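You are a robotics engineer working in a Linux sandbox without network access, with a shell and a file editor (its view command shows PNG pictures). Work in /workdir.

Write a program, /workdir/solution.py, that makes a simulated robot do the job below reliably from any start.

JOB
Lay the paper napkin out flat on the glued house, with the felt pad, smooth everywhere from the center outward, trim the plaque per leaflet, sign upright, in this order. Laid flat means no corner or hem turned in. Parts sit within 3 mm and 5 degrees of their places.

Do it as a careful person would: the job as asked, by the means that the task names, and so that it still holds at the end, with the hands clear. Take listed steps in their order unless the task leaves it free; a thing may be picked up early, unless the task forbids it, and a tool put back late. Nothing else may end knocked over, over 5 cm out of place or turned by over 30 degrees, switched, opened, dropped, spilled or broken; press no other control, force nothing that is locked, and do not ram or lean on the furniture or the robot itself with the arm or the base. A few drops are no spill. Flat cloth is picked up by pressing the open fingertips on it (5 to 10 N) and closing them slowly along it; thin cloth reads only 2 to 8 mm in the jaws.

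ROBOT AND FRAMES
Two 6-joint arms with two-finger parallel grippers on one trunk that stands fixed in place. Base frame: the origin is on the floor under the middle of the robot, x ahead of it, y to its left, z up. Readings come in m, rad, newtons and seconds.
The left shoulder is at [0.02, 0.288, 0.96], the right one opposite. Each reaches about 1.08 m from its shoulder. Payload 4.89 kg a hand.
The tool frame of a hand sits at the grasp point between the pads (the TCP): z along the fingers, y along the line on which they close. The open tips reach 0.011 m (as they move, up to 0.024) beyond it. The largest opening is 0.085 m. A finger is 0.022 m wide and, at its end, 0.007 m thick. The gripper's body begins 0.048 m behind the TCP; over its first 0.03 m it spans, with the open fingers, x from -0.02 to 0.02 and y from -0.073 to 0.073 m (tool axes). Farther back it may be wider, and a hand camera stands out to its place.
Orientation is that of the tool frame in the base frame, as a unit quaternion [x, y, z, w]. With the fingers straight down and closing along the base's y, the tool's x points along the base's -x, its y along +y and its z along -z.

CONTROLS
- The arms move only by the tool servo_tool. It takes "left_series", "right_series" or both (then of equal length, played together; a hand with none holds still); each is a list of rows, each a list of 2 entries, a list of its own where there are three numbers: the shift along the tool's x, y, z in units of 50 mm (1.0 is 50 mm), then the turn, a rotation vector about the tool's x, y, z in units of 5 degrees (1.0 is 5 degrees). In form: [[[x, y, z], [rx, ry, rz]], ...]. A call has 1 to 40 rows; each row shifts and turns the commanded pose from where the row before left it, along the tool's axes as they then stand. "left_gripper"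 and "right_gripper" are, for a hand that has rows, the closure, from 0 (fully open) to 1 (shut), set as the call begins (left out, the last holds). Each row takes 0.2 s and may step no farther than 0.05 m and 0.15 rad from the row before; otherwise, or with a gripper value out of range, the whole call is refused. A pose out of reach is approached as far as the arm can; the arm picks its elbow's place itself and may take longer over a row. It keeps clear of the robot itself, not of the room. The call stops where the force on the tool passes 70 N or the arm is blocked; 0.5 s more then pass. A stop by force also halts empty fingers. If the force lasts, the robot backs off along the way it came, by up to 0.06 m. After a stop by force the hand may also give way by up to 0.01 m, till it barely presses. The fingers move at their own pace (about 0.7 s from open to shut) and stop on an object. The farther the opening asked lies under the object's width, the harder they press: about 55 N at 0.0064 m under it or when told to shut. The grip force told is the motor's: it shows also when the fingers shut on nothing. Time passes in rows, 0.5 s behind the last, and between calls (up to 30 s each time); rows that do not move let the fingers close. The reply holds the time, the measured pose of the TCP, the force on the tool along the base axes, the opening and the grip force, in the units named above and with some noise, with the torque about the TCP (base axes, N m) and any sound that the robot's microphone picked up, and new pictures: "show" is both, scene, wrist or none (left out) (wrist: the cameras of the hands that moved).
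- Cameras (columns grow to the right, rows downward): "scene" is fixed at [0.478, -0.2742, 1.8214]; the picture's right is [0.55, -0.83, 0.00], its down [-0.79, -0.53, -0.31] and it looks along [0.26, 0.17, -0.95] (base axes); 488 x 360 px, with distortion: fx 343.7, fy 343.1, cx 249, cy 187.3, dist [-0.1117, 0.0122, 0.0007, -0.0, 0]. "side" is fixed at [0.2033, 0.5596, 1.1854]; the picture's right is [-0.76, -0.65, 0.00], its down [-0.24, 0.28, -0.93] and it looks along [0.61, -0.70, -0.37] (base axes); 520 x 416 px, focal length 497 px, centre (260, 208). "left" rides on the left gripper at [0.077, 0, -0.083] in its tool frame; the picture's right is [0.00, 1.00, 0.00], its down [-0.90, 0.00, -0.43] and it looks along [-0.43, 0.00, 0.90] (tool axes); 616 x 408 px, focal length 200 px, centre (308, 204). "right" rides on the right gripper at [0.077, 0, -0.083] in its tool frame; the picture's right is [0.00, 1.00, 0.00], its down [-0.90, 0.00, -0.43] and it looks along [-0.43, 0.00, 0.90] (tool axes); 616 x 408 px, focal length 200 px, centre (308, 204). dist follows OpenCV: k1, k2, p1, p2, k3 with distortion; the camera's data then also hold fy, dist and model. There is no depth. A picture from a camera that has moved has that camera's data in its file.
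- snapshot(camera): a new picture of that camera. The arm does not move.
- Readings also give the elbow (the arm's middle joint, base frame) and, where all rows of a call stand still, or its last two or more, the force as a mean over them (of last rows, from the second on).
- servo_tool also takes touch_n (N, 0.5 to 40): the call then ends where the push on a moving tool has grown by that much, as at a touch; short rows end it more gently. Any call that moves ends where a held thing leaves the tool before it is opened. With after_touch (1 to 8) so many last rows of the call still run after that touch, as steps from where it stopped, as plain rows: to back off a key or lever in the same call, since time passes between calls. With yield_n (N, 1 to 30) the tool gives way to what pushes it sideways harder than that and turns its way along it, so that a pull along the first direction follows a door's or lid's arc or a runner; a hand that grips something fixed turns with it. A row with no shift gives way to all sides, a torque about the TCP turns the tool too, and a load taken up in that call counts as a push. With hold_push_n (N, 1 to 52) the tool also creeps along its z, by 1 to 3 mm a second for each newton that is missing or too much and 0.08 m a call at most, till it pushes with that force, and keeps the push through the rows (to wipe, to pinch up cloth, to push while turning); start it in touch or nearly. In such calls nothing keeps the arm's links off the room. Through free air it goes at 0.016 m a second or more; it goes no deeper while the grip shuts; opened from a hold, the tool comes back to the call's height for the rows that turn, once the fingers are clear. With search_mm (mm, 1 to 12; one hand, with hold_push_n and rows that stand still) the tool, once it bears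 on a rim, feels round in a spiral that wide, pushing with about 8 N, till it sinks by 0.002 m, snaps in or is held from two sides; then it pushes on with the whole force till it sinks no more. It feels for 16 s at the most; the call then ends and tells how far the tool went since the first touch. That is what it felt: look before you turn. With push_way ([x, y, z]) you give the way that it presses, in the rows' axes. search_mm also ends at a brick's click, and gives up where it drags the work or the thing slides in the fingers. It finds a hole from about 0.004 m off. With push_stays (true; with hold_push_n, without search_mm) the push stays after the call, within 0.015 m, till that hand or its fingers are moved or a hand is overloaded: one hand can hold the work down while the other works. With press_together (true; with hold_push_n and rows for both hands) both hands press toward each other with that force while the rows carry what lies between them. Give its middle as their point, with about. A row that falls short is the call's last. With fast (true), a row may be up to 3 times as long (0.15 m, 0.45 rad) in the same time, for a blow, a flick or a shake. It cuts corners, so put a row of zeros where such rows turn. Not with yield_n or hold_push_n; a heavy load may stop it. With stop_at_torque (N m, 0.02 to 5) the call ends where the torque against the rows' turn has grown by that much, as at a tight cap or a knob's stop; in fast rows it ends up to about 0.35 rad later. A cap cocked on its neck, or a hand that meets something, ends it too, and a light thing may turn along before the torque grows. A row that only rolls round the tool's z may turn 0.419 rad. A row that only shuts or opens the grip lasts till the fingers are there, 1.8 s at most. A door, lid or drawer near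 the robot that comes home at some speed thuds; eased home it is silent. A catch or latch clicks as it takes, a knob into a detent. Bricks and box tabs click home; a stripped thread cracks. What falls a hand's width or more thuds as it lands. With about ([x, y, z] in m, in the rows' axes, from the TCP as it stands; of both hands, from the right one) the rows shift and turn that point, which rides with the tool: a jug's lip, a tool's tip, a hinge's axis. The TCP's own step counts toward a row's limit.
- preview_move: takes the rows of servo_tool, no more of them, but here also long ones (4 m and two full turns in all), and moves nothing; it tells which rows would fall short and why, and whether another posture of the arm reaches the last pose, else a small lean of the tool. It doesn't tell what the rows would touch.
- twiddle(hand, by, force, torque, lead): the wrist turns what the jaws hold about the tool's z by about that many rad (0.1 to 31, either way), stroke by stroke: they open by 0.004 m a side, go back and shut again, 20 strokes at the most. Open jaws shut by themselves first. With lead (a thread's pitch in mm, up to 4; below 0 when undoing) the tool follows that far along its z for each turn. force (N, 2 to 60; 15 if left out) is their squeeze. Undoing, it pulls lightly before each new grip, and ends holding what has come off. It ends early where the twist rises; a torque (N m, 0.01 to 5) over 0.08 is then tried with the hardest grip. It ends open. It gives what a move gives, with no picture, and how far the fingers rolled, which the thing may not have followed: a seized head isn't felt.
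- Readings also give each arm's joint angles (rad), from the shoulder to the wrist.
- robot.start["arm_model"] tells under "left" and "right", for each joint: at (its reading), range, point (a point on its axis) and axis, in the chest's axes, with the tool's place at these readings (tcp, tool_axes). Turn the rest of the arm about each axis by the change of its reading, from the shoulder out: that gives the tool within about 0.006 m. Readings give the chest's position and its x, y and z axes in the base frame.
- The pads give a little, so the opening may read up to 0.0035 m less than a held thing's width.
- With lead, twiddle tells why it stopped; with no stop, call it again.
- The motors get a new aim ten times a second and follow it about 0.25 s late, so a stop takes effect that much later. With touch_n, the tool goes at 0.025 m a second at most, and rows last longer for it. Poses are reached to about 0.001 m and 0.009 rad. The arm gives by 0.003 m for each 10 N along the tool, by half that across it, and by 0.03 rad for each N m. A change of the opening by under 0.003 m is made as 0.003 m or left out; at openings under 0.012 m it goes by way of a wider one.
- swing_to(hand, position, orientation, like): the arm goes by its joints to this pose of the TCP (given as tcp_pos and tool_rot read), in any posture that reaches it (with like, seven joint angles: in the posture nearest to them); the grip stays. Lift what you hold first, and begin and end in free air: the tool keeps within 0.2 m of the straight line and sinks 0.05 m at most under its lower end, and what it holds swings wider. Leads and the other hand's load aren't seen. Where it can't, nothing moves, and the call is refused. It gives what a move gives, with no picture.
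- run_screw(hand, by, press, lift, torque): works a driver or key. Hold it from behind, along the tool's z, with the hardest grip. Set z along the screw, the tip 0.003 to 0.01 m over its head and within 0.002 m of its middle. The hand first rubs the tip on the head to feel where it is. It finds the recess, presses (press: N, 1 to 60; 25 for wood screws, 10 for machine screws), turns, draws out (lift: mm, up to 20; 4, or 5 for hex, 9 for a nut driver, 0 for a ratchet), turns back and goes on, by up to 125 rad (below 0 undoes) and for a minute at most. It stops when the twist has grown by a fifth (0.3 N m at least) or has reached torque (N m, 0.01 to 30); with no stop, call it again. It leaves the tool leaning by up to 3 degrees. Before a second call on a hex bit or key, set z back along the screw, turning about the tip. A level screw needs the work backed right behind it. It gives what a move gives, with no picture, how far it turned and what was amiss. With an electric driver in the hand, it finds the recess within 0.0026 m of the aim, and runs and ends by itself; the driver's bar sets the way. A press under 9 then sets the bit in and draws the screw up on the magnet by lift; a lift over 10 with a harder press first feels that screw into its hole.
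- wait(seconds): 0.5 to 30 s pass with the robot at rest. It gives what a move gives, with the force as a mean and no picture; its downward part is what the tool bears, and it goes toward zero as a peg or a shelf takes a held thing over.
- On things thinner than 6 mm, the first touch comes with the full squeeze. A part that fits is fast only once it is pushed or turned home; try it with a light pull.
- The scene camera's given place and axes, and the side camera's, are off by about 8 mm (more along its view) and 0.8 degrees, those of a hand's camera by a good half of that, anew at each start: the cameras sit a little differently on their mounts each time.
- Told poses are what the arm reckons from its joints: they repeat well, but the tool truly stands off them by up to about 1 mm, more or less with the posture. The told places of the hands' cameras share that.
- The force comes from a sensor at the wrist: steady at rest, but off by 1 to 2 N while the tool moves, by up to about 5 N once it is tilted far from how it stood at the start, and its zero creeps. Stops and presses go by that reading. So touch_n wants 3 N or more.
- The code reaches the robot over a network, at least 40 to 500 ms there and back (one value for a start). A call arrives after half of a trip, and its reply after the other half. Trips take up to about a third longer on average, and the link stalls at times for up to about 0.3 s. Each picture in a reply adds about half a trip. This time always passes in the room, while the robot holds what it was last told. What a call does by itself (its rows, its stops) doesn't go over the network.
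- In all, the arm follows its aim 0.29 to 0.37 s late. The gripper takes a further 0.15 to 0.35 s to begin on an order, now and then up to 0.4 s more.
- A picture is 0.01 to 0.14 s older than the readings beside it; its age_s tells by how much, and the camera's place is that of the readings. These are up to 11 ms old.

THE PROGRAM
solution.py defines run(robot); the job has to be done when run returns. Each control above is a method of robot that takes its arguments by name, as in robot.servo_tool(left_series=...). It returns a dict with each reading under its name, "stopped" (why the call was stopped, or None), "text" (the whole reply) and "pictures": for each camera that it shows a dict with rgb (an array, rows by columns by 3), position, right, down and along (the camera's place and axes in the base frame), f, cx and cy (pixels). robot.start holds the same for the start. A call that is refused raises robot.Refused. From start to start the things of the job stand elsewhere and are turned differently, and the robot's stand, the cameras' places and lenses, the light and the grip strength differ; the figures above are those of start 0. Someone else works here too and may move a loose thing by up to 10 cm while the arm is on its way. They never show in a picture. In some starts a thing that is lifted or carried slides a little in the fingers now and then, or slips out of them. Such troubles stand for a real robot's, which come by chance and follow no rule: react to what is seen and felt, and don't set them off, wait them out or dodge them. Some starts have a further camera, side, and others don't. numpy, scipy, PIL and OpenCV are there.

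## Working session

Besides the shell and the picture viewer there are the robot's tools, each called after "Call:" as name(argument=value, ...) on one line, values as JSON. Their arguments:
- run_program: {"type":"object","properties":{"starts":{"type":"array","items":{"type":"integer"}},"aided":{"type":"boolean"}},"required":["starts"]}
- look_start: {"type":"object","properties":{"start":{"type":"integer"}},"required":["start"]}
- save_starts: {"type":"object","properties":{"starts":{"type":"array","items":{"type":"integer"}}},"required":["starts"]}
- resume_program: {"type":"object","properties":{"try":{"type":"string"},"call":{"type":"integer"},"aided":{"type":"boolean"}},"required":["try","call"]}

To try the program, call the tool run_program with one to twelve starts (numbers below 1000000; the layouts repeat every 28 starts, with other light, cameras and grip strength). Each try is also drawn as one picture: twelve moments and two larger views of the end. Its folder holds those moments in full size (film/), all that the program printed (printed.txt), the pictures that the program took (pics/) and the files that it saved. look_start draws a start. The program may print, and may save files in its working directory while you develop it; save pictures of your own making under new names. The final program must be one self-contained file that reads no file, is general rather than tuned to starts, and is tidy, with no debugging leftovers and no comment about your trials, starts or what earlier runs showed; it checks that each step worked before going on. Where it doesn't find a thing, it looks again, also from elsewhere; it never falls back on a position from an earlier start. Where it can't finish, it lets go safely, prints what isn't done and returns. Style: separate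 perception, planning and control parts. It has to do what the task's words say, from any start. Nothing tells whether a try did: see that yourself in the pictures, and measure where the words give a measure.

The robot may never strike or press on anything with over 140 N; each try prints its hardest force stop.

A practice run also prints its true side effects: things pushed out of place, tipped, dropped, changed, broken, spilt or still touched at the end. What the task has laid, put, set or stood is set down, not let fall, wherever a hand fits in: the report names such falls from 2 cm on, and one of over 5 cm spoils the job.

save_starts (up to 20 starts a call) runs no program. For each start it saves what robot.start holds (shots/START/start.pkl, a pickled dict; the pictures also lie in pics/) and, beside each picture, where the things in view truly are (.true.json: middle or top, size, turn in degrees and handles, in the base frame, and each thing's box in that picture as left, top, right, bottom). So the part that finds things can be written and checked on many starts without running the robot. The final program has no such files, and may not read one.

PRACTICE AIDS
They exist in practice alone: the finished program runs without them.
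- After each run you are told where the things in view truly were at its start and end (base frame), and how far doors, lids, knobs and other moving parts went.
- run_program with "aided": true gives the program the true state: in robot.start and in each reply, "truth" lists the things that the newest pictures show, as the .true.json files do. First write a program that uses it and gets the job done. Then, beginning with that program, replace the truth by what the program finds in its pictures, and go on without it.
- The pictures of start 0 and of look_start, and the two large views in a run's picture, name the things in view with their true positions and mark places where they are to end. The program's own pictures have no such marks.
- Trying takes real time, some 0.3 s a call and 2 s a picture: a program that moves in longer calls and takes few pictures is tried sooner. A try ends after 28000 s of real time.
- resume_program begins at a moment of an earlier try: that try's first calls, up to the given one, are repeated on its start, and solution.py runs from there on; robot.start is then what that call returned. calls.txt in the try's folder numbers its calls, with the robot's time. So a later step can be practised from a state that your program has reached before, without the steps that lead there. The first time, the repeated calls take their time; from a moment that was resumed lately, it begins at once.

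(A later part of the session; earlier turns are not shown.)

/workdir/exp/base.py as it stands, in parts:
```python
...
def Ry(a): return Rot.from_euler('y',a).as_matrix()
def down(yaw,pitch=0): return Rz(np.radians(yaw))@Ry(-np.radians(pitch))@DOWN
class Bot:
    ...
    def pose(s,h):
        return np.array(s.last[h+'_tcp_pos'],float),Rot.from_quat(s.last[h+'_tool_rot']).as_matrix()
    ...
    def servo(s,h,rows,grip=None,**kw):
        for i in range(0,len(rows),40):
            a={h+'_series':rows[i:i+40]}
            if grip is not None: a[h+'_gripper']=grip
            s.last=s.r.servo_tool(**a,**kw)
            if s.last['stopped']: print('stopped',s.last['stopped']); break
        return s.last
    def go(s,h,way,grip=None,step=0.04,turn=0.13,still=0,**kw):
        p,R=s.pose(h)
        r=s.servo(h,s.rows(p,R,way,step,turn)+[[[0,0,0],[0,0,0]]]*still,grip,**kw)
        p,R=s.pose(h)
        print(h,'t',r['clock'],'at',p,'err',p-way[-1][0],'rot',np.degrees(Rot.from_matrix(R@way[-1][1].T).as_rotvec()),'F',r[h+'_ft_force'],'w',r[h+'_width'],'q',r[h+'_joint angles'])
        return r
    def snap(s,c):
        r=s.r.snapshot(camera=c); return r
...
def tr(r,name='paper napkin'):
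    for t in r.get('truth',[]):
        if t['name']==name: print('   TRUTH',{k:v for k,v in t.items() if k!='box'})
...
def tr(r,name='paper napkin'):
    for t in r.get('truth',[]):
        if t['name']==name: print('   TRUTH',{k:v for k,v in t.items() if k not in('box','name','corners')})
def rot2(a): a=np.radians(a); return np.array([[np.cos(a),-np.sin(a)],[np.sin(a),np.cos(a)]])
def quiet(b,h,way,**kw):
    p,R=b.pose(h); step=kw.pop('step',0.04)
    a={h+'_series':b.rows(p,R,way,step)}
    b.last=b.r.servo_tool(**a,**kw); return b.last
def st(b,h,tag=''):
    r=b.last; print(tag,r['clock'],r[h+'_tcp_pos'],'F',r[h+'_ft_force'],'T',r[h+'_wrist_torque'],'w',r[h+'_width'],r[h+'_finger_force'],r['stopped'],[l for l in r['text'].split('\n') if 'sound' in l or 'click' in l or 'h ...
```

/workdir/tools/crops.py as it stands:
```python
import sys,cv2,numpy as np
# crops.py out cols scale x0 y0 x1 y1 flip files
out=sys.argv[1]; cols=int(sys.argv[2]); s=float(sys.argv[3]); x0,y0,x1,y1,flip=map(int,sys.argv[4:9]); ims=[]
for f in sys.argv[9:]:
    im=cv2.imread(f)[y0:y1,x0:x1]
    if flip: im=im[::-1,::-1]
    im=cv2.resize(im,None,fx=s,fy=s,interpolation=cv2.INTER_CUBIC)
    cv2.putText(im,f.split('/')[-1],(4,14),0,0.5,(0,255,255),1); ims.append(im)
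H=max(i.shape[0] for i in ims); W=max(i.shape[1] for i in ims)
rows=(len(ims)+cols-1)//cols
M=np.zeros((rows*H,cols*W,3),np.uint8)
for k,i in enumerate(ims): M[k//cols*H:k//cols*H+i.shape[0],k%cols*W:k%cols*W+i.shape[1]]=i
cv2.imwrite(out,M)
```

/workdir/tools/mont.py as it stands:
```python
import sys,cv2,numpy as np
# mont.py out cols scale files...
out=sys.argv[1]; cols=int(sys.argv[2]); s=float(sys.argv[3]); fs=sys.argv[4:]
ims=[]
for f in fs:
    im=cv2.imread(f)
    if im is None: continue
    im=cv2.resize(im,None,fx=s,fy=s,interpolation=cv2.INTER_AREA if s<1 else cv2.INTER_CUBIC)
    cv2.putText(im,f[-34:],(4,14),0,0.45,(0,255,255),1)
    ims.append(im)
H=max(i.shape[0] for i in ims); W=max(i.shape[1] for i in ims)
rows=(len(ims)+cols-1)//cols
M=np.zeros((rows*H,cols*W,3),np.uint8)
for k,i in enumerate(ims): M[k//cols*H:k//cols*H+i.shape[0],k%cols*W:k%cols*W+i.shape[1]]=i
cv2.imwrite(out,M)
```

View /workdir/v/b.png

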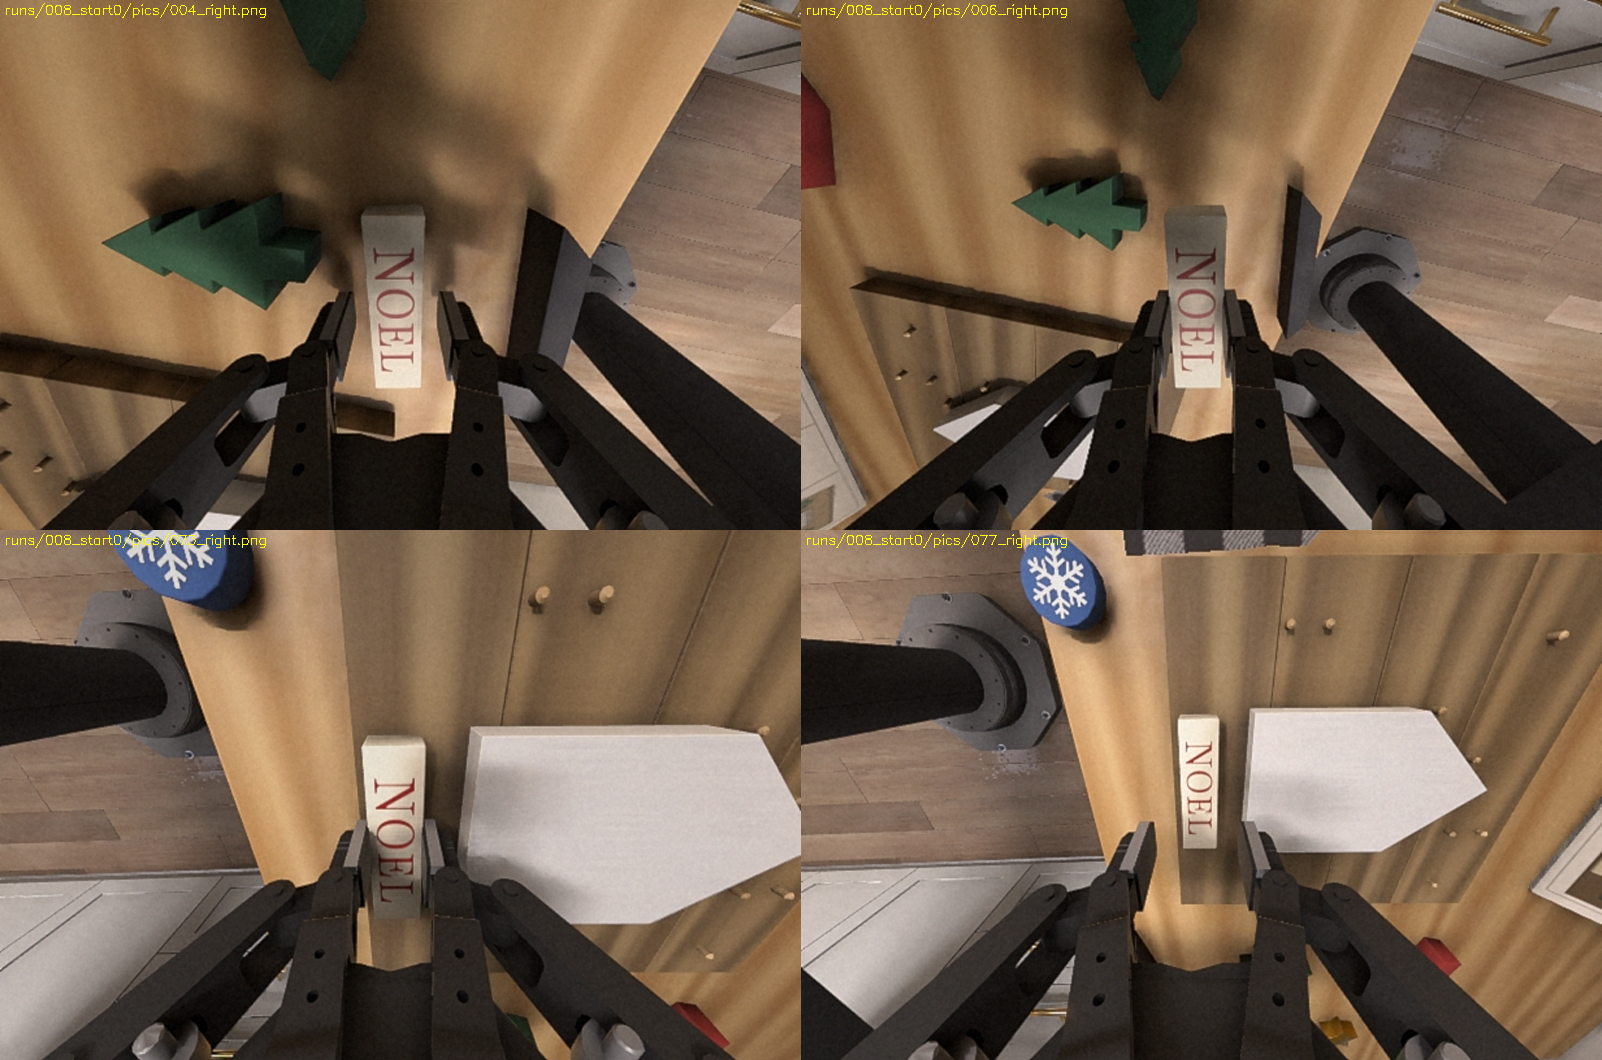

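```bash
cd /workdir; cat runs/007_start0/calls.txt | sed -n 20,30p; cat > exp/e6.py <<'E'
def run(robot):
    b=Bot(robot); h='left'
    PL=np.array([0.8213,-0.0774]); A=-92.1
    b.go('right',[([0.80,-0.26,0.89],down(85,45))])
    xy=[0.817,0.26]; yaw=-38
    b.go(h,[([0.78,0,0.88],down(0)),([*xy,0.86],down(yaw))],grip=0.3,show='wrist')
    b.go(h,[([*xy,0.782],down(yaw))],step=0.02,still=2,show='wrist')
    b.servo(h,[Z]*4,grip=1); st(b,h,'grip')
    b.go(h,[([*xy,0.84],down(yaw))],step=0.02,show='wrist')
    R=down(yaw)@Ry(0)
    c=PL+rot2(A)@np.array([0,-0.013])
    b.go(h,[([*c,0.84],R)]); tr(b.snap('right'))
    for k,d in enumerate([(-0.05,0),(0.05,0),(0,-0.065),(0,0.03),(0.05,0.03),(-0.05,-0.065)]):
        e=c+rot2(A)@np.array(d)
        quiet(b,h,[([*c,0.828],R)])
        quiet(b,h,[([*c,0.81],R)],step=0.002,touch_n=3); st(b,h,'touch')
        b.servo(h,[Z]*3,hold_push_n=4);st(b,h,'push')
        p,_=b.pose(h)
        quiet(b,h,[([*e,p[2]],R)],step=0.008,hold_push_n=4); st(b,h,str(d)); tr(b.snap('right'))
        quiet(b,h,[([*e,0.835],R),([*c,0.835],R)])
    b.go(h,[([0.74,0.05,0.86],R)]); tr(b.snap('right'))
    b.go('right',[([0.85,-0.08,0.87],down(0))],show='wrist'); tr(b.last); tr(b.last,'plaque')
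E
cat exp/base.py exp/e6.py > solution.py
```

```text
20 30.9 s servo_tool
21 31.0 s snapshot
22 32.9 s servo_tool
23 33.0 s snapshot
24 34.7 s servo_tool
25 34.9 s snapshot
26 36.7 s servo_tool
27 39.1 s servo_tool
28 43.1 s servo_tool
29 43.3 s snapshot
30 45.7 s servo_tool
```

```bash
cd /workdir; sed -i 's/\[0.74,0.05,0.86\]/[0.72,0.24,0.88]/' exp/e6.py; cat exp/base.py exp/e6.py > solution.py
```

```text
(no output)
```

Call:
resume_program(try="007_start0", call=25, aided=true)

```text
start 0: the program ran to its end; ended at 101 s after 46 calls; force stops 0; side effects: none; picture: runs/009_start0/film.png
truly, at the start (base frame, m): paper napkin middle [0.732, 0.122, 0.741], its own corners [[0.664, 0.176, 0.74], [0.664, 0.068, 0.74], [0.772, 0.068, 0.74], [0.772, 0.176, 0.741]], 100% lying open; glued house top [0.809, -0.078, 0.778], turned -92.0 degrees; felt pad middle [0.817, 0.26, 0.759], turned 142.0 degrees; plaque middle [0.821, -0.078, 0.759], turned -92.0 degrees; roof slat middle [0.624, -0.313, 0.756], turned -74.0 degrees; roof slat middle [0.675, -0.582, 0.756], turned -158.0 degrees; chimney middle [0.959, -0.334, 0.755], turned -16.0 degrees; flat tree middle [0.78, -0.322, 0.753], turned -85.0 degrees; flat tree middle [0.745, -0.435, 0.753], turned 5.0 degrees; star middle [0.889, -0.495, 0.75], turned -143.0 degrees; snowflake disc middle [0.628, 0.052, 0.75], turned 174.0 degrees; noel sign middle [0.696, -0.305, 0.75], turned 103.0 degrees; gold tree middle [0.677, 0.307, 0.772], turned -180.0 degrees; tiny house middle [0.677, 0.375, 0.773], turned -84.0 degrees
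truly, at the end (base frame, m): paper napkin middle [0.846, 0.015, 0.766], its own corners [[0.8, 0.08, 0.769], [0.781, -0.016, 0.758], [0.869, -0.037, 0.782], [0.877, 0.053, 0.764]], 82% lying open; glued house top [0.809, -0.078, 0.778], turned -92.0 degrees; felt pad middle [0.719, 0.239, 0.851], turned 142.0 degrees; plaque middle [0.821, -0.078, 0.759], turned -92.0 degrees; roof slat middle [0.624, -0.313, 0.756], turned -74.0 degrees; roof slat middle [0.675, -0.582, 0.756], turned -158.0 degrees; chimney middle [0.959, -0.334, 0.755], turned -16.0 degrees; flat tree middle [0.78, -0.322, 0.753], turned -85.0 degrees; flat tree middle [0.745, -0.435, 0.753], turned 5.0 degrees; star middle [0.889, -0.495, 0.75], turned -143.0 degrees; snowflake disc middle [0.628, 0.052, 0.75], turned 174.0 degrees; noel sign middle [0.696, -0.305, 0.75], turned 103.0 degrees; gold tree middle [0.677, 0.307, 0.772], turned -180.0 degrees; tiny house middle [0.677, 0.375, 0.773], turned -84.0 degrees; white tray middle [0.84, 0.425, 0.751], turned -90.0 degrees; favor base middle [0.675, 0.48, 0.753], turned -90.0 degrees
[-1.1, 0.0, 4.0] T [0.08, -0.04, 0.02] w 0.0281 54.6 None []
(0, 0.03) 78.4 [0.8346, -0.0777, 0.8251] F [-0.8, -1.0, 2.8] T [0.0, -0.17, -0.02] w 0.0281 54.5 None []
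   TRUTH {'centre': [0.846, 0.015, 0.766], 'top_z': 0.787, 'own_corners': [[0.8, 0.08, 0.769], [0.781, -0.016, 0.758], [0.869, -0.037, 0.782], [0.877, 0.053, 0.764]], 'lies_open': 0.82}
touch 82.3 [0.8088, -0.0769, 0.8251] F [0.2, 0.0, 1.2] T [0.01, 0.03, 0.02] w 0.0281 54.4 stopped in row 4 (left hand): the force on the tool changed by as much as was asked; the commanded pose now lies on the row's line, as far along as the tool got []
push 83.7 [0.8088, -0.077, 0.825] F [-0.9, 0.2, 3.9] T [0.01, 0.02, 0.01] w 0.0281 54.3 None []
(0.05, 0.03) 85.3 [0.8201, -0.0994, 0.8251] F [0.2, 2.0, 3.9] T [-0.09, -0.07, 0.04] w 0.0281 54.7 None []
   TRUTH {'centre': [0.846, 0.015, 0.766], 'top_z': 0.787, 'own_corners': [[0.8, 0.08, 0.769], [0.781, -0.016, 0.758], [0.869, -0.037, 0.782], [0.877, 0.053, 0.764]], 'lies_open': 0.82}
touch 88.9 [0.8083, -0.0771, 0.8251] F [-0.1, -0.1, 1.3] T [0.02, 0.01, 0.0] w 0.0281 54.9 stopped in row 4 (left hand): the force on the tool changed by as much as was asked; the commanded pose now lies on the row's line, as far along as the tool got []
push 90.3 [0.8083, -0.077, 0.825] F [-1.0, 0.5, 3.8] T [0.01, -0.01, -0.01] w 0.0281 54.9 None []
(-0.05, -0.065) 93.3 [0.745, -0.025, 0.8249] F [1.6, -1.9, 3.8] T [-0.08, -0.08, 0.03] w 0.0281 55.2 None []
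   TRUTH {'centre': [0.846, 0.015, 0.766], 'top_z': 0.787, 'own_corners': [[0.8, 0.08, 0.769], [0.781, -0.016, 0.758], [0.869, -0.037, 0.782], [0.877, 0.053, 0.764]], 'lies_open': 0.82}
left t 97.7 at [0.7193 0.2404 0.8789] err [-0.0007  0.0004 -0.0011] rot [-0.1795  0.183   0.2963] F [0.4, -0.3, 0.0] w 0.0281 q [0.068, 0.574, 0.0, 1.518, 2.091, 1.567, -0.592]
   TRUTH {'centre': [0.846, 0.015, 0.766], 'top_z': 0.787, 'own_corners': [[0.8, 0.08, 0.769], [0.781, -0.016, 0.758], [0.869, -0.037, 0.782], [0.877, 0.053, 0.764]], 'lies_open': 0.82}
right t 101.3 at [ 0.8495 -0.0798  0.8702] err [-0.0005  0.0002  0.0002] rot [ 0.1146 -0.1146 -0.1146] F [-0.6, -0.5, 0.0] w 0.0851 q [0.25, 1.023, 0.0, 0.726, 1.751, 1.569, 0.253]
   TRUTH {'centre': [0.846, 0.015, 0.766], 'top_z': 0.787, 'own_corners': [[0.8, 0.08, 0.769], [0.781, -0.016, 0.758], [0.869, -0.037, 0.782], [0.877, 0.053, 0.764]], 'lies_open': 0.82}
   TRUTH {'centre': [0.821, -0.078, 0.759], 'size': [0.27, 0.28, 0.038], 'yaw': -92.0, 'tilt': 0, 'foot_top_z': [0.74, 0.778]}
```

```bash
cd /workdir; R=$(ls -d runs/*|tail -1); cut -c1-220 $R/printed.txt | sed 's/ rot .*F/ F/; s/ q .*//; s/stopped in.*//'; P=$R/pics; ls $P/*.png; python3 tools/crops.py v/a.png 3 3 220 130 400 250 1 $(ls $P/*right.png | tail -n 9|head -8); python3 tools/mont.py v/b.png 2 1.3 $(ls $P/*left.png | tail -n 3) $(ls $P/*right.png | tail -n 1)
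```

```text
right t 36.3 at [ 0.7996 -0.2601  0.8898] err [-0.0004 -0.0001 -0.0002] F [-2.2, -0.5, -0.4] w 0.0851
left t 39.1 at [0.8158 0.2607 0.8601] err [-0.0012  0.0007  0.0001] F [0.4, -0.1, 0.0] w 0.0596
left t 41.2 at [0.8165 0.2601 0.7815] err [-0.0005  0.0001 -0.0005] F [0.0, -0.4, 0.4] w 0.0596
grip 43.8 [0.8165, 0.2601, 0.7817] F [0.0, -0.2, 0.7] T [0.05, 0.0, 0.02] w 0.0281 54.6 None []
left t 45.2 at [0.8173 0.2591 0.8398] err [ 0.0003 -0.0009 -0.0002] F [0.1, -0.1, -0.4] w 0.0281
left t 47.9 at [ 0.8102 -0.0764  0.8401] err [0.0019 0.0005 0.0001] F [0.0, -0.1, -0.2] w 0.0281
   TRUTH {'centre': [0.804, -0.075, 0.78], 'top_z': 0.793, 'own_corners': [[0.737, -0.021, 0.778], [0.737, -0.128, 0.78], [0.837, -0.127, 0.778], [0.846, -0.024, 0.779]], 'lies_open': 1.0}
touch 51.0 [0.8081, -0.0771, 0.8202] F [0.1, -0.4, 1.3] T [0.02, 0.06, 0.0] w 0.0281 54.9 
push 52.4 [0.8079, -0.0777, 0.8199] F [-0.8, -0.9, 4.2] T [-0.04, 0.02, 0.0] w 0.0281 54.4 None []
(-0.05, 0) 54.5 [0.8102, -0.0268, 0.8197] F [-0.4, -2.0, 3.0] T [0.03, -0.07, -0.02] w 0.0281 54.8 None []
   TRUTH {'centre': [0.846, 0.015, 0.766], 'top_z': 0.787, 'own_corners': [[0.8, 0.08, 0.769], [0.781, -0.016, 0.758], [0.869, -0.037, 0.782], [0.877, 0.052, 0.764]], 'lies_open': 0.82}
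touch 59.2 [0.8092, -0.0768, 0.8199] F [0.0, -0.4, 0.7] T [0.04, -0.01, 0.02] w 0.0281 54.7 
push 60.6 [0.8093, -0.0769, 0.8199] F [0.0, -0.6, 4.0] T [0.13, -0.03, 0.01] w 0.0281 54.8 None []
(0.05, 0) 62.8 [0.8043, -0.1227, 0.8199] F [0.2, 2.0, 4.1] T [0.09, 0.11, -0.05] w 0.0281 54.6 None []
   TRUTH {'centre': [0.846, 0.015, 0.766], 'top_z': 0.787, 'own_corners': [[0.8, 0.08, 0.769], [0.781, -0.016, 0.758], [0.869, -0.037, 0.782], [0.877, 0.053, 0.764]], 'lies_open': 0.82}
touch 67.3 [0.8084, -0.0774, 0.8198] F [-0.2, 0.2, 1.1] T [0.0, -0.04, 0.01] w 0.0281 55.0 
push 68.7 [0.8083, -0.0775, 0.8197] F [-1.6, 0.6, 4.3] T [0.0, -0.11, 0.02] w 0.0281 54.4 None []
(0, -0.065) 71.2 [0.744, -0.074, 0.8196] F [2.4, 0.3, 4.6] T [0.03, -0.03, 0.02] w 0.0281 54.9 None []
   TRUTH {'centre': [0.846, 0.015, 0.766], 'top_z': 0.787, 'own_corners': [[0.8, 0.08, 0.769], [0.781, -0.016, 0.758], [0.869, -0.037, 0.782], [0.877, 0.053, 0.764]], 'lies_open': 0.82}
touch 75.4 [0.8082, -0.0767, 0.8251] F [-0.4, -0.5, 1.5] T [0.04, -0.01, 0.01] w 0.0281 54.9 
push 76.8 [0.8082, -0.0767, 0.825] F [-1.1, 0.0, 4.0] T [0.08, -0.04, 0.02] w 0.0281 54.6 None []
(0, 0.03) 78.4 [0.8346, -0.0777, 0.8251] F [-0.8, -1.0, 2.8] T [0.0, -0.17, -0.02] w 0.0281 54.5 None []
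   TRUTH {'centre': [0.846, 0.015, 0.766], 'top_z': 0.787, 'own_corners': [[0.8, 0.08, 0.769], [0.781, -0.016, 0.758], [0.869, -0.037, 0.782], [0.877, 0.053, 0.764]], 'lies_open': 0.82}
touch 82.3 [0.8088, -0.0769, 0.8251] F [0.2, 0.0, 1.2] T [0.01, 0.03, 0.02] w 0.0281 54.4 
push 83.7 [0.8088, -0.077, 0.825] F [-0.9, 0.2, 3.9] T [0.01, 0.02, 0.01] w 0.0281 54.3 None []
(0.05, 0.03) 85.3 [0.8201, -0.0994, 0.8251] F [0.2, 2.0, 3.9] T [-0.09, -0.07, 0.04] w 0.0281 54.7 None []
   TRUTH {'centre': [0.846, 0.015, 0.766], 'top_z': 0.787, 'own_corners': [[0.8, 0.08, 0.769], [0.781, -0.016, 0.758], [0.869, -0.037, 0.782], [0.877, 0.053, 0.764]], 'lies_open': 0.82}
touch 88.9 [0.8083, -0.0771, 0.8251] F [-0.1, -0.1, 1.3] T [0.02, 0.01, 0.0] w 0.0281 54.9 
push 90.3 [0.8083, -0.077, 0.825] F [-1.0, 0.5, 3.8] T [0.01, -0.01, -0.01] w 0.0281 54.9 None []
(-0.05, -0.065) 93.3 [0.745, -0.025, 0.8249] F [1.6, -1.9, 3.8] T [-0.08, -0.08, 0.03] w 0.0281 55.2 None []
   TRUTH {'centre': [0.846, 0.015, 0.766], 'top_z': 0.787, 'own_corners': [[0.8, 0.08, 0.769], [0.781, -0.016, 0.758], [0.869, -0.037, 0.782], [0.877, 0.053, 0.764]], 'lies_open': 0.82}
left t 97.7 at [0.7193 0.2404 0.8789] err [-0.0007  0.0004 -0.0011] F [0.4, -0.3, 0.0] w 0.0281
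   TRUTH {'centre': [0.846, 0.015, 0.766], 'top_z': 0.787, 'own_corners': [[0.8, 0.08, 0.769], [0.781, -0.016, 0.758], [0.869, -0.037, 0.782], [0.877, 0.053, 0.764]], 'lies_open': 0.82}
right t 101.3 at [ 0.8495 -0.0798  0.8702] err [-0.0005  0.0002  0.0002] F [-0.6, -0.5, 0.0] w 0.0851
   TRUTH {'centre': [0.846, 0.015, 0.766], 'top_z': 0.787, 'own_corners': [[0.8, 0.08, 0.769], [0.781, -0.016, 0.758], [0.869, -0.037, 0.782], [0.877, 0.053, 0.764]], 'lies_open': 0.82}
   TRUTH {'centre': [0.821, -0.078, 0.759], 'size': [0.27, 0.28, 0.038], 'yaw': -92.0, 'tilt': 0, 'foot_top_z': [0.74, 0.778]}
runs/009_start0/pics/031_right.png
runs/009_start0/pics/034_left.png
runs/009_start0/pics/035_left.png
runs/009_start0/pics/038_left.png
runs/009_start0/pics/040_right.png
runs/009_start0/pics/047_right.png
runs/009_start0/pics/054_right.png
runs/009_start0/pics/061_right.png
runs/009_start0/pics/069_right.png
runs/009_start0/pics/076_right.png
runs/009_start0/pics/083_right.png
runs/009_start0/pics/087_right.png
runs/009_start0/pics/088_right.png
```

View /workdir/v/a.png

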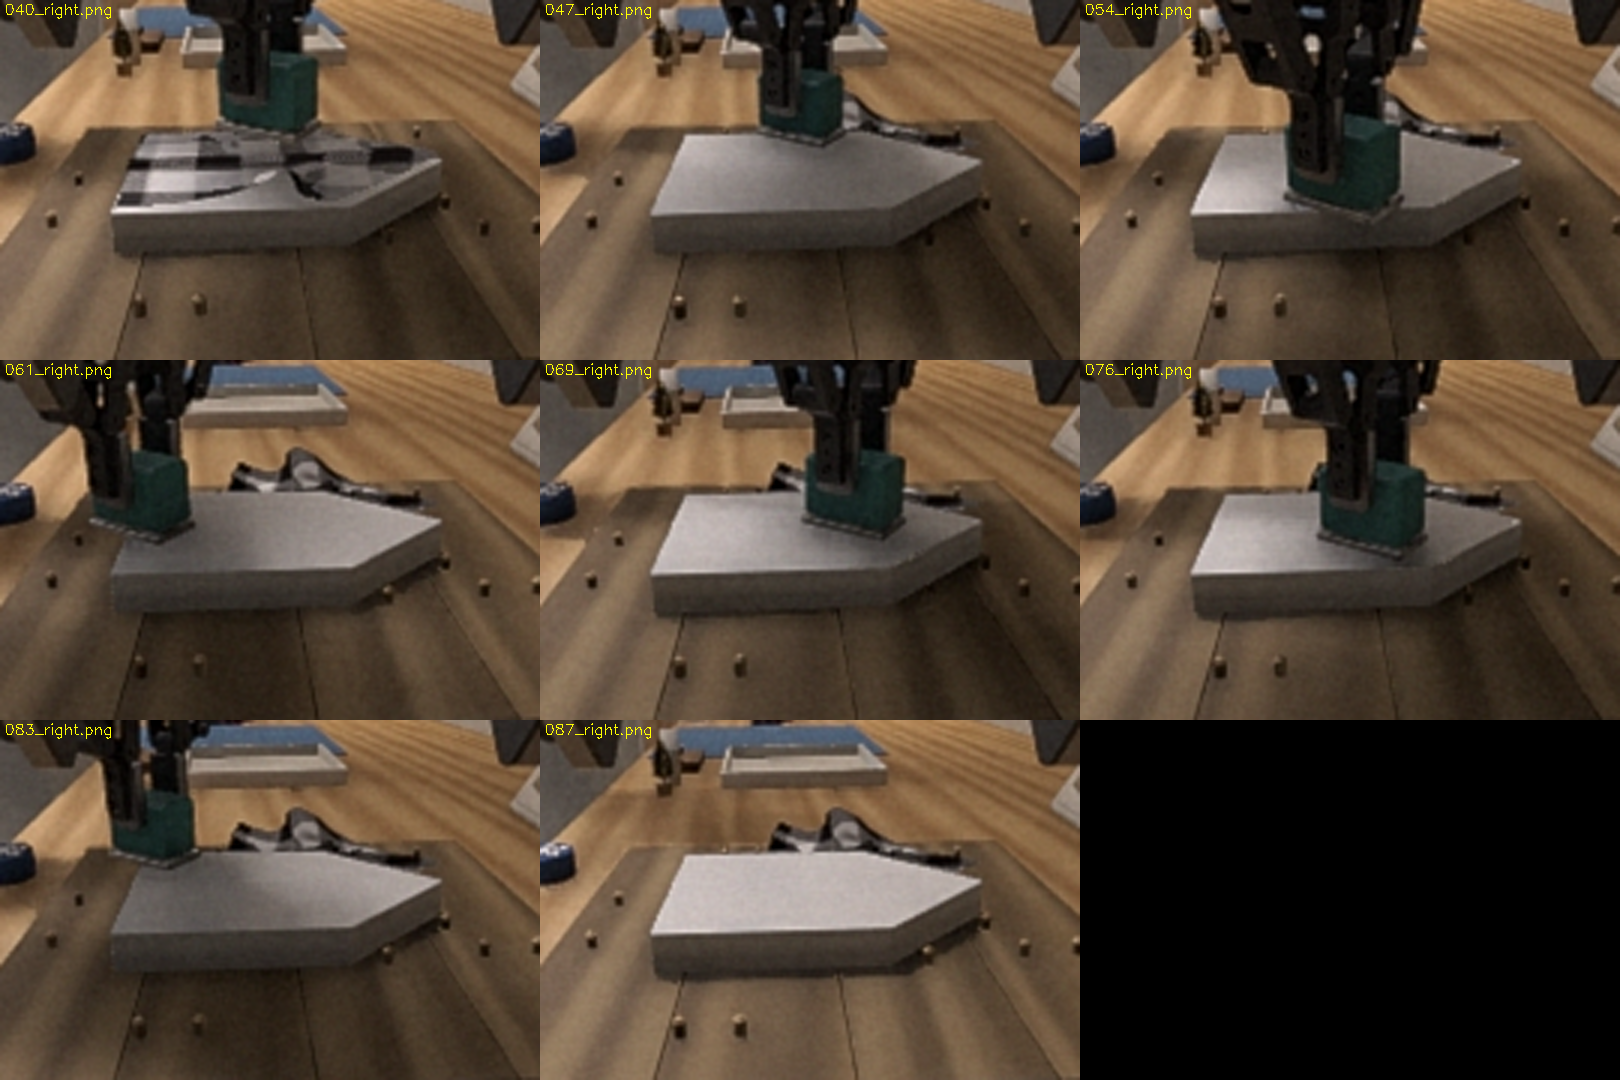

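View /workdir/v/b.png

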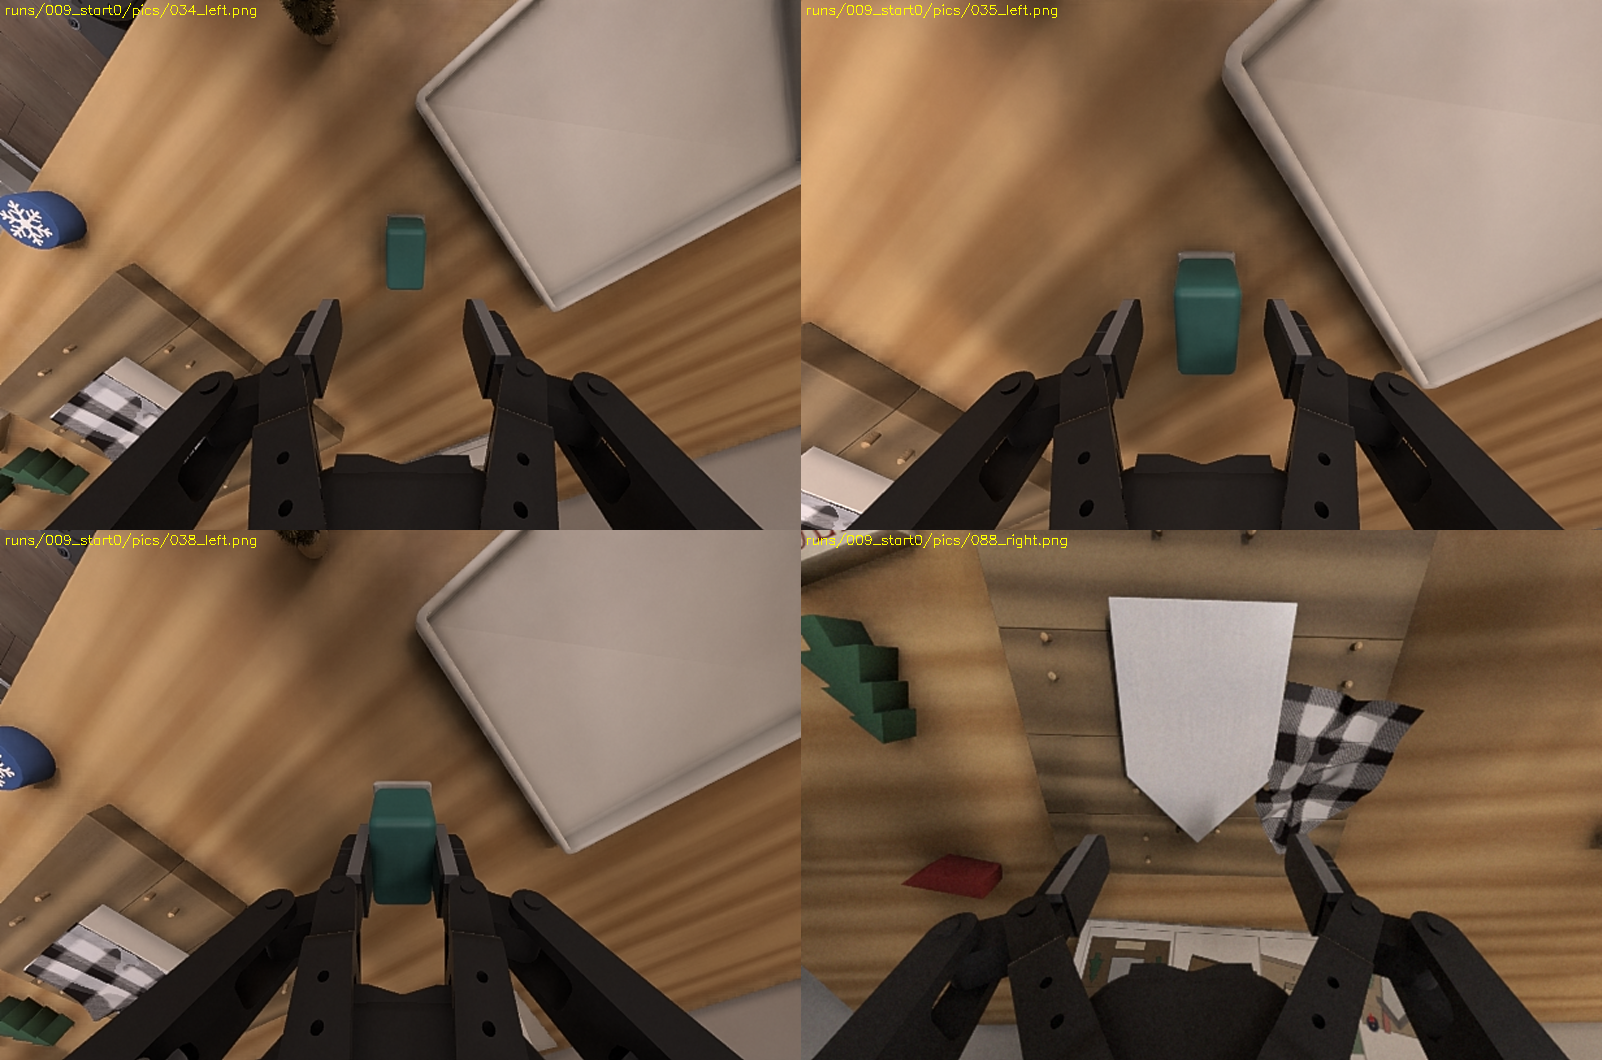

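```bash
cd /workdir; cat runs/009_start0/calls.txt | sed -n 24,36p; cat > exp/e7.py <<'E'
def run(robot):
    b=Bot(robot); h='left'
    PL=np.array([0.8213,-0.0774]); A=-92.1
    R=down(-38)
    c=PL+rot2(A)@np.array([0,-0.013])
    for N,d in ((2,(-1,0)),(5,(1,0)),(10,(-1,0)),(20,(1,0)),(5,(0,-1))):
        quiet(b,h,[([*c,0.828],R)])
        quiet(b,h,[([*c,0.81],R)],step=0.002,touch_n=3); st(b,h,'touch')
        b.servo(h,[Z]*10,hold_push_n=N);st(b,h,'push %d'%N); tr(b.snap('right'))
        for k in (1,2):
            e=c+rot2(A)@np.array(d)*0.006*k
            p,_=b.pose(h)
            quiet(b,h,[([*e,p[2]],R)],step=0.0015,hold_push_n=N); st(b,h,str(d)); tr(b.snap('right'))
        quiet(b,h,[([*e,0.84],R)],step=0.01); tr(b.snap('right'))
E
cat exp/base.py exp/e7.py > solution.py
```

```text
24 34.7 s servo_tool
25 34.9 s snapshot
26 36.3 s servo_tool
27 39.1 s servo_tool
28 41.2 s servo_tool
29 43.8 s servo_tool
30 45.2 s servo_tool
31 47.9 s servo_tool
32 48.0 s snapshot
33 49.1 s servo_tool
34 51.0 s servo_tool
35 52.4 s servo_tool
36 54.5 s servo_tool
```

Call:
resume_program(try="009_start0", call=32, aided=true)

```text
start 0: the program ran to its end; ended at 107 s after 50 calls; force stops 0; side effects: none; picture: runs/010_start0/film.png
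truly, at the start (base frame, m): paper napkin middle [0.732, 0.122, 0.741], its own corners [[0.664, 0.176, 0.74], [0.664, 0.068, 0.74], [0.772, 0.068, 0.74], [0.772, 0.176, 0.741]], 100% lying open; glued house top [0.809, -0.078, 0.778], turned -92.0 degrees; felt pad middle [0.817, 0.26, 0.759], turned 142.0 degrees; plaque middle [0.821, -0.078, 0.759], turned -92.0 degrees; roof slat middle [0.624, -0.313, 0.756], turned -74.0 degrees; roof slat middle [0.675, -0.582, 0.756], turned -158.0 degrees; chimney middle [0.959, -0.334, 0.755], turned -16.0 degrees; flat tree middle [0.78, -0.322, 0.753], turned -85.0 degrees; flat tree middle [0.745, -0.435, 0.753], turned 5.0 degrees; star middle [0.889, -0.495, 0.75], turned -143.0 degrees; snowflake disc middle [0.628, 0.052, 0.75], turned 174.0 degrees; noel sign middle [0.696, -0.305, 0.75], turned 103.0 degrees; gold tree middle [0.677, 0.307, 0.772], turned -180.0 degrees; tiny house middle [0.677, 0.375, 0.773], turned -84.0 degrees
truly, at the end (base frame, m): paper napkin middle [0.836, -0.011, 0.773], its own corners [[0.759, 0.016, 0.759], [0.8, -0.057, 0.778], [0.873, -0.054, 0.779], [0.862, 0.041, 0.758]], 85% lying open; glued house top [0.809, -0.078, 0.778], turned -92.0 degrees; felt pad middle [0.795, -0.077, 0.815], turned 142.0 degrees; plaque middle [0.821, -0.078, 0.759], turned -92.0 degrees; roof slat middle [0.624, -0.313, 0.756], turned -74.0 degrees; roof slat middle [0.675, -0.582, 0.756], turned -158.0 degrees; chimney middle [0.959, -0.334, 0.755], turned -16.0 degrees; flat tree middle [0.78, -0.322, 0.753], turned -85.0 degrees; flat tree middle [0.745, -0.435, 0.753], turned 5.0 degrees; star middle [0.889, -0.495, 0.75], turned -143.0 degrees; snowflake disc middle [0.628, 0.052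, 0.75], turned 174.0 degrees; noel sign middle [0.696, -0.305, 0.75], turned 103.0 degrees; leaflet middle [1.157, -0.02, 0.873], turned -96.0 degrees; gold tree middle [0.677, 0.307, 0.772], turned -180.0 degrees
e force on the tool changed by as much as was asked; the commanded pose now lies on the row's line, as far along as the tool got []
push 20 88.6 [0.809, -0.0772, 0.8193] F [-5.4, 1.7, 20.5] T [0.08, 0.15, -0.04] w 0.0281 54.5 None []
   TRUTH {'centre': [0.837, -0.01, 0.773], 'top_z': 0.79, 'own_corners': [[0.76, 0.017, 0.759], [0.801, -0.056, 0.778], [0.874, -0.053, 0.779], [0.862, 0.041, 0.758]], 'lies_open': 0.83}
(1, 0) 90.4 [0.8093, -0.0794, 0.8193] F [1.3, 7.9, 17.7] T [0.16, 0.17, -0.06] w 0.0281 54.9 None []
   TRUTH {'centre': [0.836, -0.011, 0.773], 'top_z': 0.79, 'own_corners': [[0.759, 0.016, 0.759], [0.801, -0.057, 0.778], [0.874, -0.053, 0.779], [0.861, 0.041, 0.758]], 'lies_open': 0.84}
(1, 0) 92.9 [0.8085, -0.0888, 0.8189] F [-2.4, 10.0, 21.9] T [0.0, -0.14, 0.01] w 0.0281 54.4 None []
   TRUTH {'centre': [0.835, -0.012, 0.773], 'top_z': 0.789, 'own_corners': [[0.759, 0.017, 0.76], [0.801, -0.059, 0.778], [0.872, -0.055, 0.779], [0.861, 0.04, 0.758]], 'lies_open': 0.85}
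   TRUTH {'centre': [0.835, -0.012, 0.773], 'top_z': 0.789, 'own_corners': [[0.759, 0.017, 0.759], [0.801, -0.059, 0.778], [0.872, -0.055, 0.779], [0.861, 0.04, 0.758]], 'lies_open': 0.85}
touch 97.8 [0.8085, -0.0769, 0.819] F [-0.2, -0.5, 0.6] T [0.06, -0.03, 0.01] w 0.0281 54.8 stopped in row 7 (left hand): the force on the tool changed by as much as was asked; the commanded pose now lies on the row's line, as far along as the tool got []
push 5 100.6 [0.8087, -0.077, 0.8189] F [-1.8, -0.2, 6.2] T [0.06, -0.08, 0.01] w 0.0281 54.7 None []
   TRUTH {'centre': [0.836, -0.011, 0.773], 'top_z': 0.79, 'own_corners': [[0.76, 0.017, 0.759], [0.802, -0.057, 0.778], [0.873, -0.053, 0.779], [0.862, 0.041, 0.758]], 'lies_open': 0.85}
(0, -1) 102.7 [0.8037, -0.077, 0.819] F [2.8, 0.2, 5.0] T [0.02, 0.04, 0.01] w 0.0281 54.7 None []
   TRUTH {'centre': [0.836, -0.011, 0.773], 'top_z': 0.79, 'own_corners': [[0.759, 0.017, 0.759], [0.799, -0.056, 0.778], [0.873, -0.054, 0.779], [0.862, 0.041, 0.758]], 'lies_open': 0.85}
(0, -1) 104.7 [0.7964, -0.0766, 0.819] F [3.3, -0.3, 5.1] T [0.12, 0.04, -0.06] w 0.0281 54.8 None []
   TRUTH {'centre': [0.836, -0.011, 0.773], 'top_z': 0.79, 'own_corners': [[0.759, 0.016, 0.759], [0.8, -0.057, 0.778], [0.873, -0.054, 0.779], [0.862, 0.041, 0.758]], 'lies_open': 0.85}
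   TRUTH {'centre': [0.836, -0.011, 0.773], 'top_z': 0.79, 'own_corners': [[0.759, 0.016, 0.759], [0.8, -0.057, 0.778], [0.873, -0.054, 0.779], [0.862, 0.041, 0.758]], 'lies_open': 0.85}
```

```bash
cd /workdir; R=$(ls -d runs/*|tail -1); cut -c1-220 $R/printed.txt | sed 's/ rot .*F/ F/; s/ q .*//; s/stopped in.*//'; P=$R/pics;  python3 tools/crops.py v/a.png 4 2.7 220 130 400 250 1 $(ls $P/*right.png | tail -n 20)
```

```text
touch 51.0 [0.8081, -0.0772, 0.8201] F [-0.1, -0.3, 1.6] T [0.06, 0.03, 0.01] w 0.0281 54.9 
push 2 53.8 [0.808, -0.0771, 0.82] F [-0.3, -0.3, 1.5] T [0.05, -0.01, 0.01] w 0.0281 54.8 None []
   TRUTH {'centre': [0.804, -0.076, 0.781], 'top_z': 0.791, 'own_corners': [[0.738, -0.021, 0.786], [0.738, -0.129, 0.778], [0.839, -0.128, 0.779], [0.846, -0.025, 0.778]], 'lies_open': 1.0}
(-1, 0) 55.7 [0.8082, -0.0712, 0.82] F [-0.3, -0.5, 0.6] T [0.03, -0.02, 0.01] w 0.0281 55.0 None []
   TRUTH {'centre': [0.808, -0.067, 0.782], 'top_z': 0.795, 'own_corners': [[0.747, -0.01, 0.79], [0.743, -0.117, 0.786], [0.835, -0.118, 0.78], [0.846, -0.02, 0.788]], 'lies_open': 1.0}
(-1, 0) 57.8 [0.8091, -0.0644, 0.8202] F [-0.1, -0.8, 0.5] T [0.09, -0.02, 0.0] w 0.0281 54.8 None []
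   TRUTH {'centre': [0.818, -0.047, 0.78], 'top_z': 0.789, 'own_corners': [[0.755, 0.009, 0.781], [0.754, -0.099, 0.778], [0.847, -0.098, 0.781], [0.855, 0.001, 0.78]], 'lies_open': 0.95}
   TRUTH {'centre': [0.818, -0.047, 0.78], 'top_z': 0.791, 'own_corners': [[0.755, 0.009, 0.781], [0.753, -0.098, 0.778], [0.847, -0.097, 0.779], [0.855, 0.001, 0.78]], 'lies_open': 0.95}
touch 62.4 [0.809, -0.077, 0.8201] F [-0.3, -0.5, 0.9] T [0.01, 0.02, 0.02] w 0.0281 54.5 
push 5 65.1 [0.8091, -0.0771, 0.8197] F [-0.2, -0.4, 5.9] T [0.14, 0.09, 0.02] w 0.0281 55.2 None []
   TRUTH {'centre': [0.819, -0.045, 0.78], 'top_z': 0.788, 'own_corners': [[0.755, 0.009, 0.777], [0.755, -0.093, 0.778], [0.848, -0.096, 0.778], [0.857, 0.003, 0.78]], 'lies_open': 0.96}
(1, 0) 66.9 [0.8082, -0.0827, 0.8199] F [-0.7, 0.9, 4.7] T [0.08, -0.07, 0.01] w 0.0281 54.6 None []
   TRUTH {'centre': [0.819, -0.046, 0.78], 'top_z': 0.787, 'own_corners': [[0.756, 0.009, 0.778], [0.755, -0.095, 0.778], [0.847, -0.097, 0.778], [0.857, 0.002, 0.78]], 'lies_open': 0.92}
(1, 0) 68.9 [0.8081, -0.0884, 0.8197] F [0.8, 2.2, 6.0] T [0.03, 0.02, 0.0] w 0.0281 54.7 None []
   TRUTH {'centre': [0.821, -0.049, 0.78], 'top_z': 0.791, 'own_corners': [[0.759, 0.008, 0.781], [0.756, -0.095, 0.783], [0.847, -0.1, 0.778], [0.861, -0.002, 0.78]], 'lies_open': 0.96}
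   TRUTH {'centre': [0.821, -0.048, 0.78], 'top_z': 0.788, 'own_corners': [[0.76, 0.01, 0.778], [0.756, -0.095, 0.781], [0.846, -0.1, 0.778], [0.861, -0.002, 0.78]], 'lies_open': 0.96}
touch 73.9 [0.8088, -0.0772, 0.82] F [-0.7, 0.1, 1.4] T [-0.01, -0.09, 0.01] w 0.0281 54.5 
push 10 76.7 [0.809, -0.0773, 0.8196] F [0.7, -1.2, 8.9] T [-0.03, 0.08, 0.02] w 0.0281 54.7 None []
   TRUTH {'centre': [0.821, -0.048, 0.78], 'top_z': 0.788, 'own_corners': [[0.761, 0.011, 0.777], [0.756, -0.094, 0.781], [0.847, -0.101, 0.778], [0.862, -0.003, 0.78]], 'lies_open': 0.96}
(-1, 0) 78.8 [0.8071, -0.0721, 0.8197] F [-0.4, -3.8, 9.5] T [0.09, 0.06, 0.05] w 0.0281 54.6 None []
   TRUTH {'centre': [0.831, -0.011, 0.774], 'top_z': 0.792, 'own_corners': [[0.755, 0.015, 0.759], [0.791, -0.062, 0.778], [0.867, -0.055, 0.779], [0.858, 0.039, 0.758]], 'lies_open': 0.83}
(-1, 0) 80.9 [0.8091, -0.066, 0.8197] F [-1.3, -5.8, 10.1] T [0.16, 0.07, 0.09] w 0.0281 54.5 None []
   TRUTH {'centre': [0.834, -0.006, 0.775], 'top_z': 0.796, 'own_corners': [[0.758, 0.019, 0.764], [0.799, -0.045, 0.778], [0.868, -0.05, 0.779], [0.861, 0.043, 0.758]], 'lies_open': 0.8}
   TRUTH {'centre': [0.834, -0.006, 0.776], 'top_z': 0.799, 'own_corners': [[0.759, 0.021, 0.764], [0.799, -0.047, 0.791], [0.869, -0.05, 0.779], [0.861, 0.044, 0.758]], 'lies_open': 0.8}
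touch 85.8 [0.8086, -0.077, 0.8196] F [0.0, -0.2, 1.1] T [-0.01, 0.01, 0.01] w 0.0281 55.2 
push 20 88.6 [0.809, -0.0772, 0.8193] F [-5.4, 1.7, 20.5] T [0.08, 0.15, -0.04] w 0.0281 54.5 None []
   TRUTH {'centre': [0.837, -0.01, 0.773], 'top_z': 0.79, 'own_corners': [[0.76, 0.017, 0.759], [0.801, -0.056, 0.778], [0.874, -0.053, 0.779], [0.862, 0.041, 0.758]], 'lies_open': 0.83}
(1, 0) 90.4 [0.8093, -0.0794, 0.8193] F [1.3, 7.9, 17.7] T [0.16, 0.17, -0.06] w 0.0281 54.9 None []
   TRUTH {'centre': [0.836, -0.011, 0.773], 'top_z': 0.79, 'own_corners': [[0.759, 0.016, 0.759], [0.801, -0.057, 0.778], [0.874, -0.053, 0.779], [0.861, 0.041, 0.758]], 'lies_open': 0.84}
(1, 0) 92.9 [0.8085, -0.0888, 0.8189] F [-2.4, 10.0, 21.9] T [0.0, -0.14, 0.01] w 0.0281 54.4 None []
   TRUTH {'centre': [0.835, -0.012, 0.773], 'top_z': 0.789, 'own_corners': [[0.759, 0.017, 0.76], [0.801, -0.059, 0.778], [0.872, -0.055, 0.779], [0.861, 0.04, 0.758]], 'lies_open': 0.85}
   TRUTH {'centre': [0.835, -0.012, 0.773], 'top_z': 0.789, 'own_corners': [[0.759, 0.017, 0.759], [0.801, -0.059, 0.778], [0.872, -0.055, 0.779], [0.861, 0.04, 0.758]], 'lies_open': 0.85}
touch 97.8 [0.8085, -0.0769, 0.819] F [-0.2, -0.5, 0.6] T [0.06, -0.03, 0.01] w 0.0281 54.8 
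push 5 100.6 [0.8087, -0.077, 0.8189] F [-1.8, -0.2, 6.2] T [0.06, -0.08, 0.01] w 0.0281 54.7 None []
   TRUTH {'centre': [0.836, -0.011, 0.773], 'top_z': 0.79, 'own_corners': [[0.76, 0.017, 0.759], [0.802, -0.057, 0.778], [0.873, -0.053, 0.779], [0.862, 0.041, 0.758]], 'lies_open': 0.85}
(0, -1) 102.7 [0.8037, -0.077, 0.819] F [2.8, 0.2, 5.0] T [0.02, 0.04, 0.01] w 0.0281 54.7 None []
   TRUTH {'centre': [0.836, -0.011, 0.773], 'top_z': 0.79, 'own_corners': [[0.759, 0.017, 0.759], [0.799, -0.056, 0.778], [0.873, -0.054, 0.779], [0.862, 0.041, 0.758]], 'lies_open': 0.85}
(0, -1) 104.7 [0.7964, -0.0766, 0.819] F [3.3, -0.3, 5.1] T [0.12, 0.04, -0.06] w 0.0281 54.8 None []
   TRUTH {'centre': [0.836, -0.011, 0.773], 'top_z': 0.79, 'own_corners': [[0.759, 0.016, 0.759], [0.8, -0.057, 0.778], [0.873, -0.054, 0.779], [0.862, 0.041, 0.758]], 'lies_open': 0.85}
   TRUTH {'centre': [0.836, -0.011, 0.773], 'top_z': 0.79, 'own_corners': [[0.759, 0.016, 0.759], [0.8, -0.057, 0.778], [0.873, -0.054, 0.779], [0.862, 0.041, 0.758]], 'lies_open': 0.85}
```

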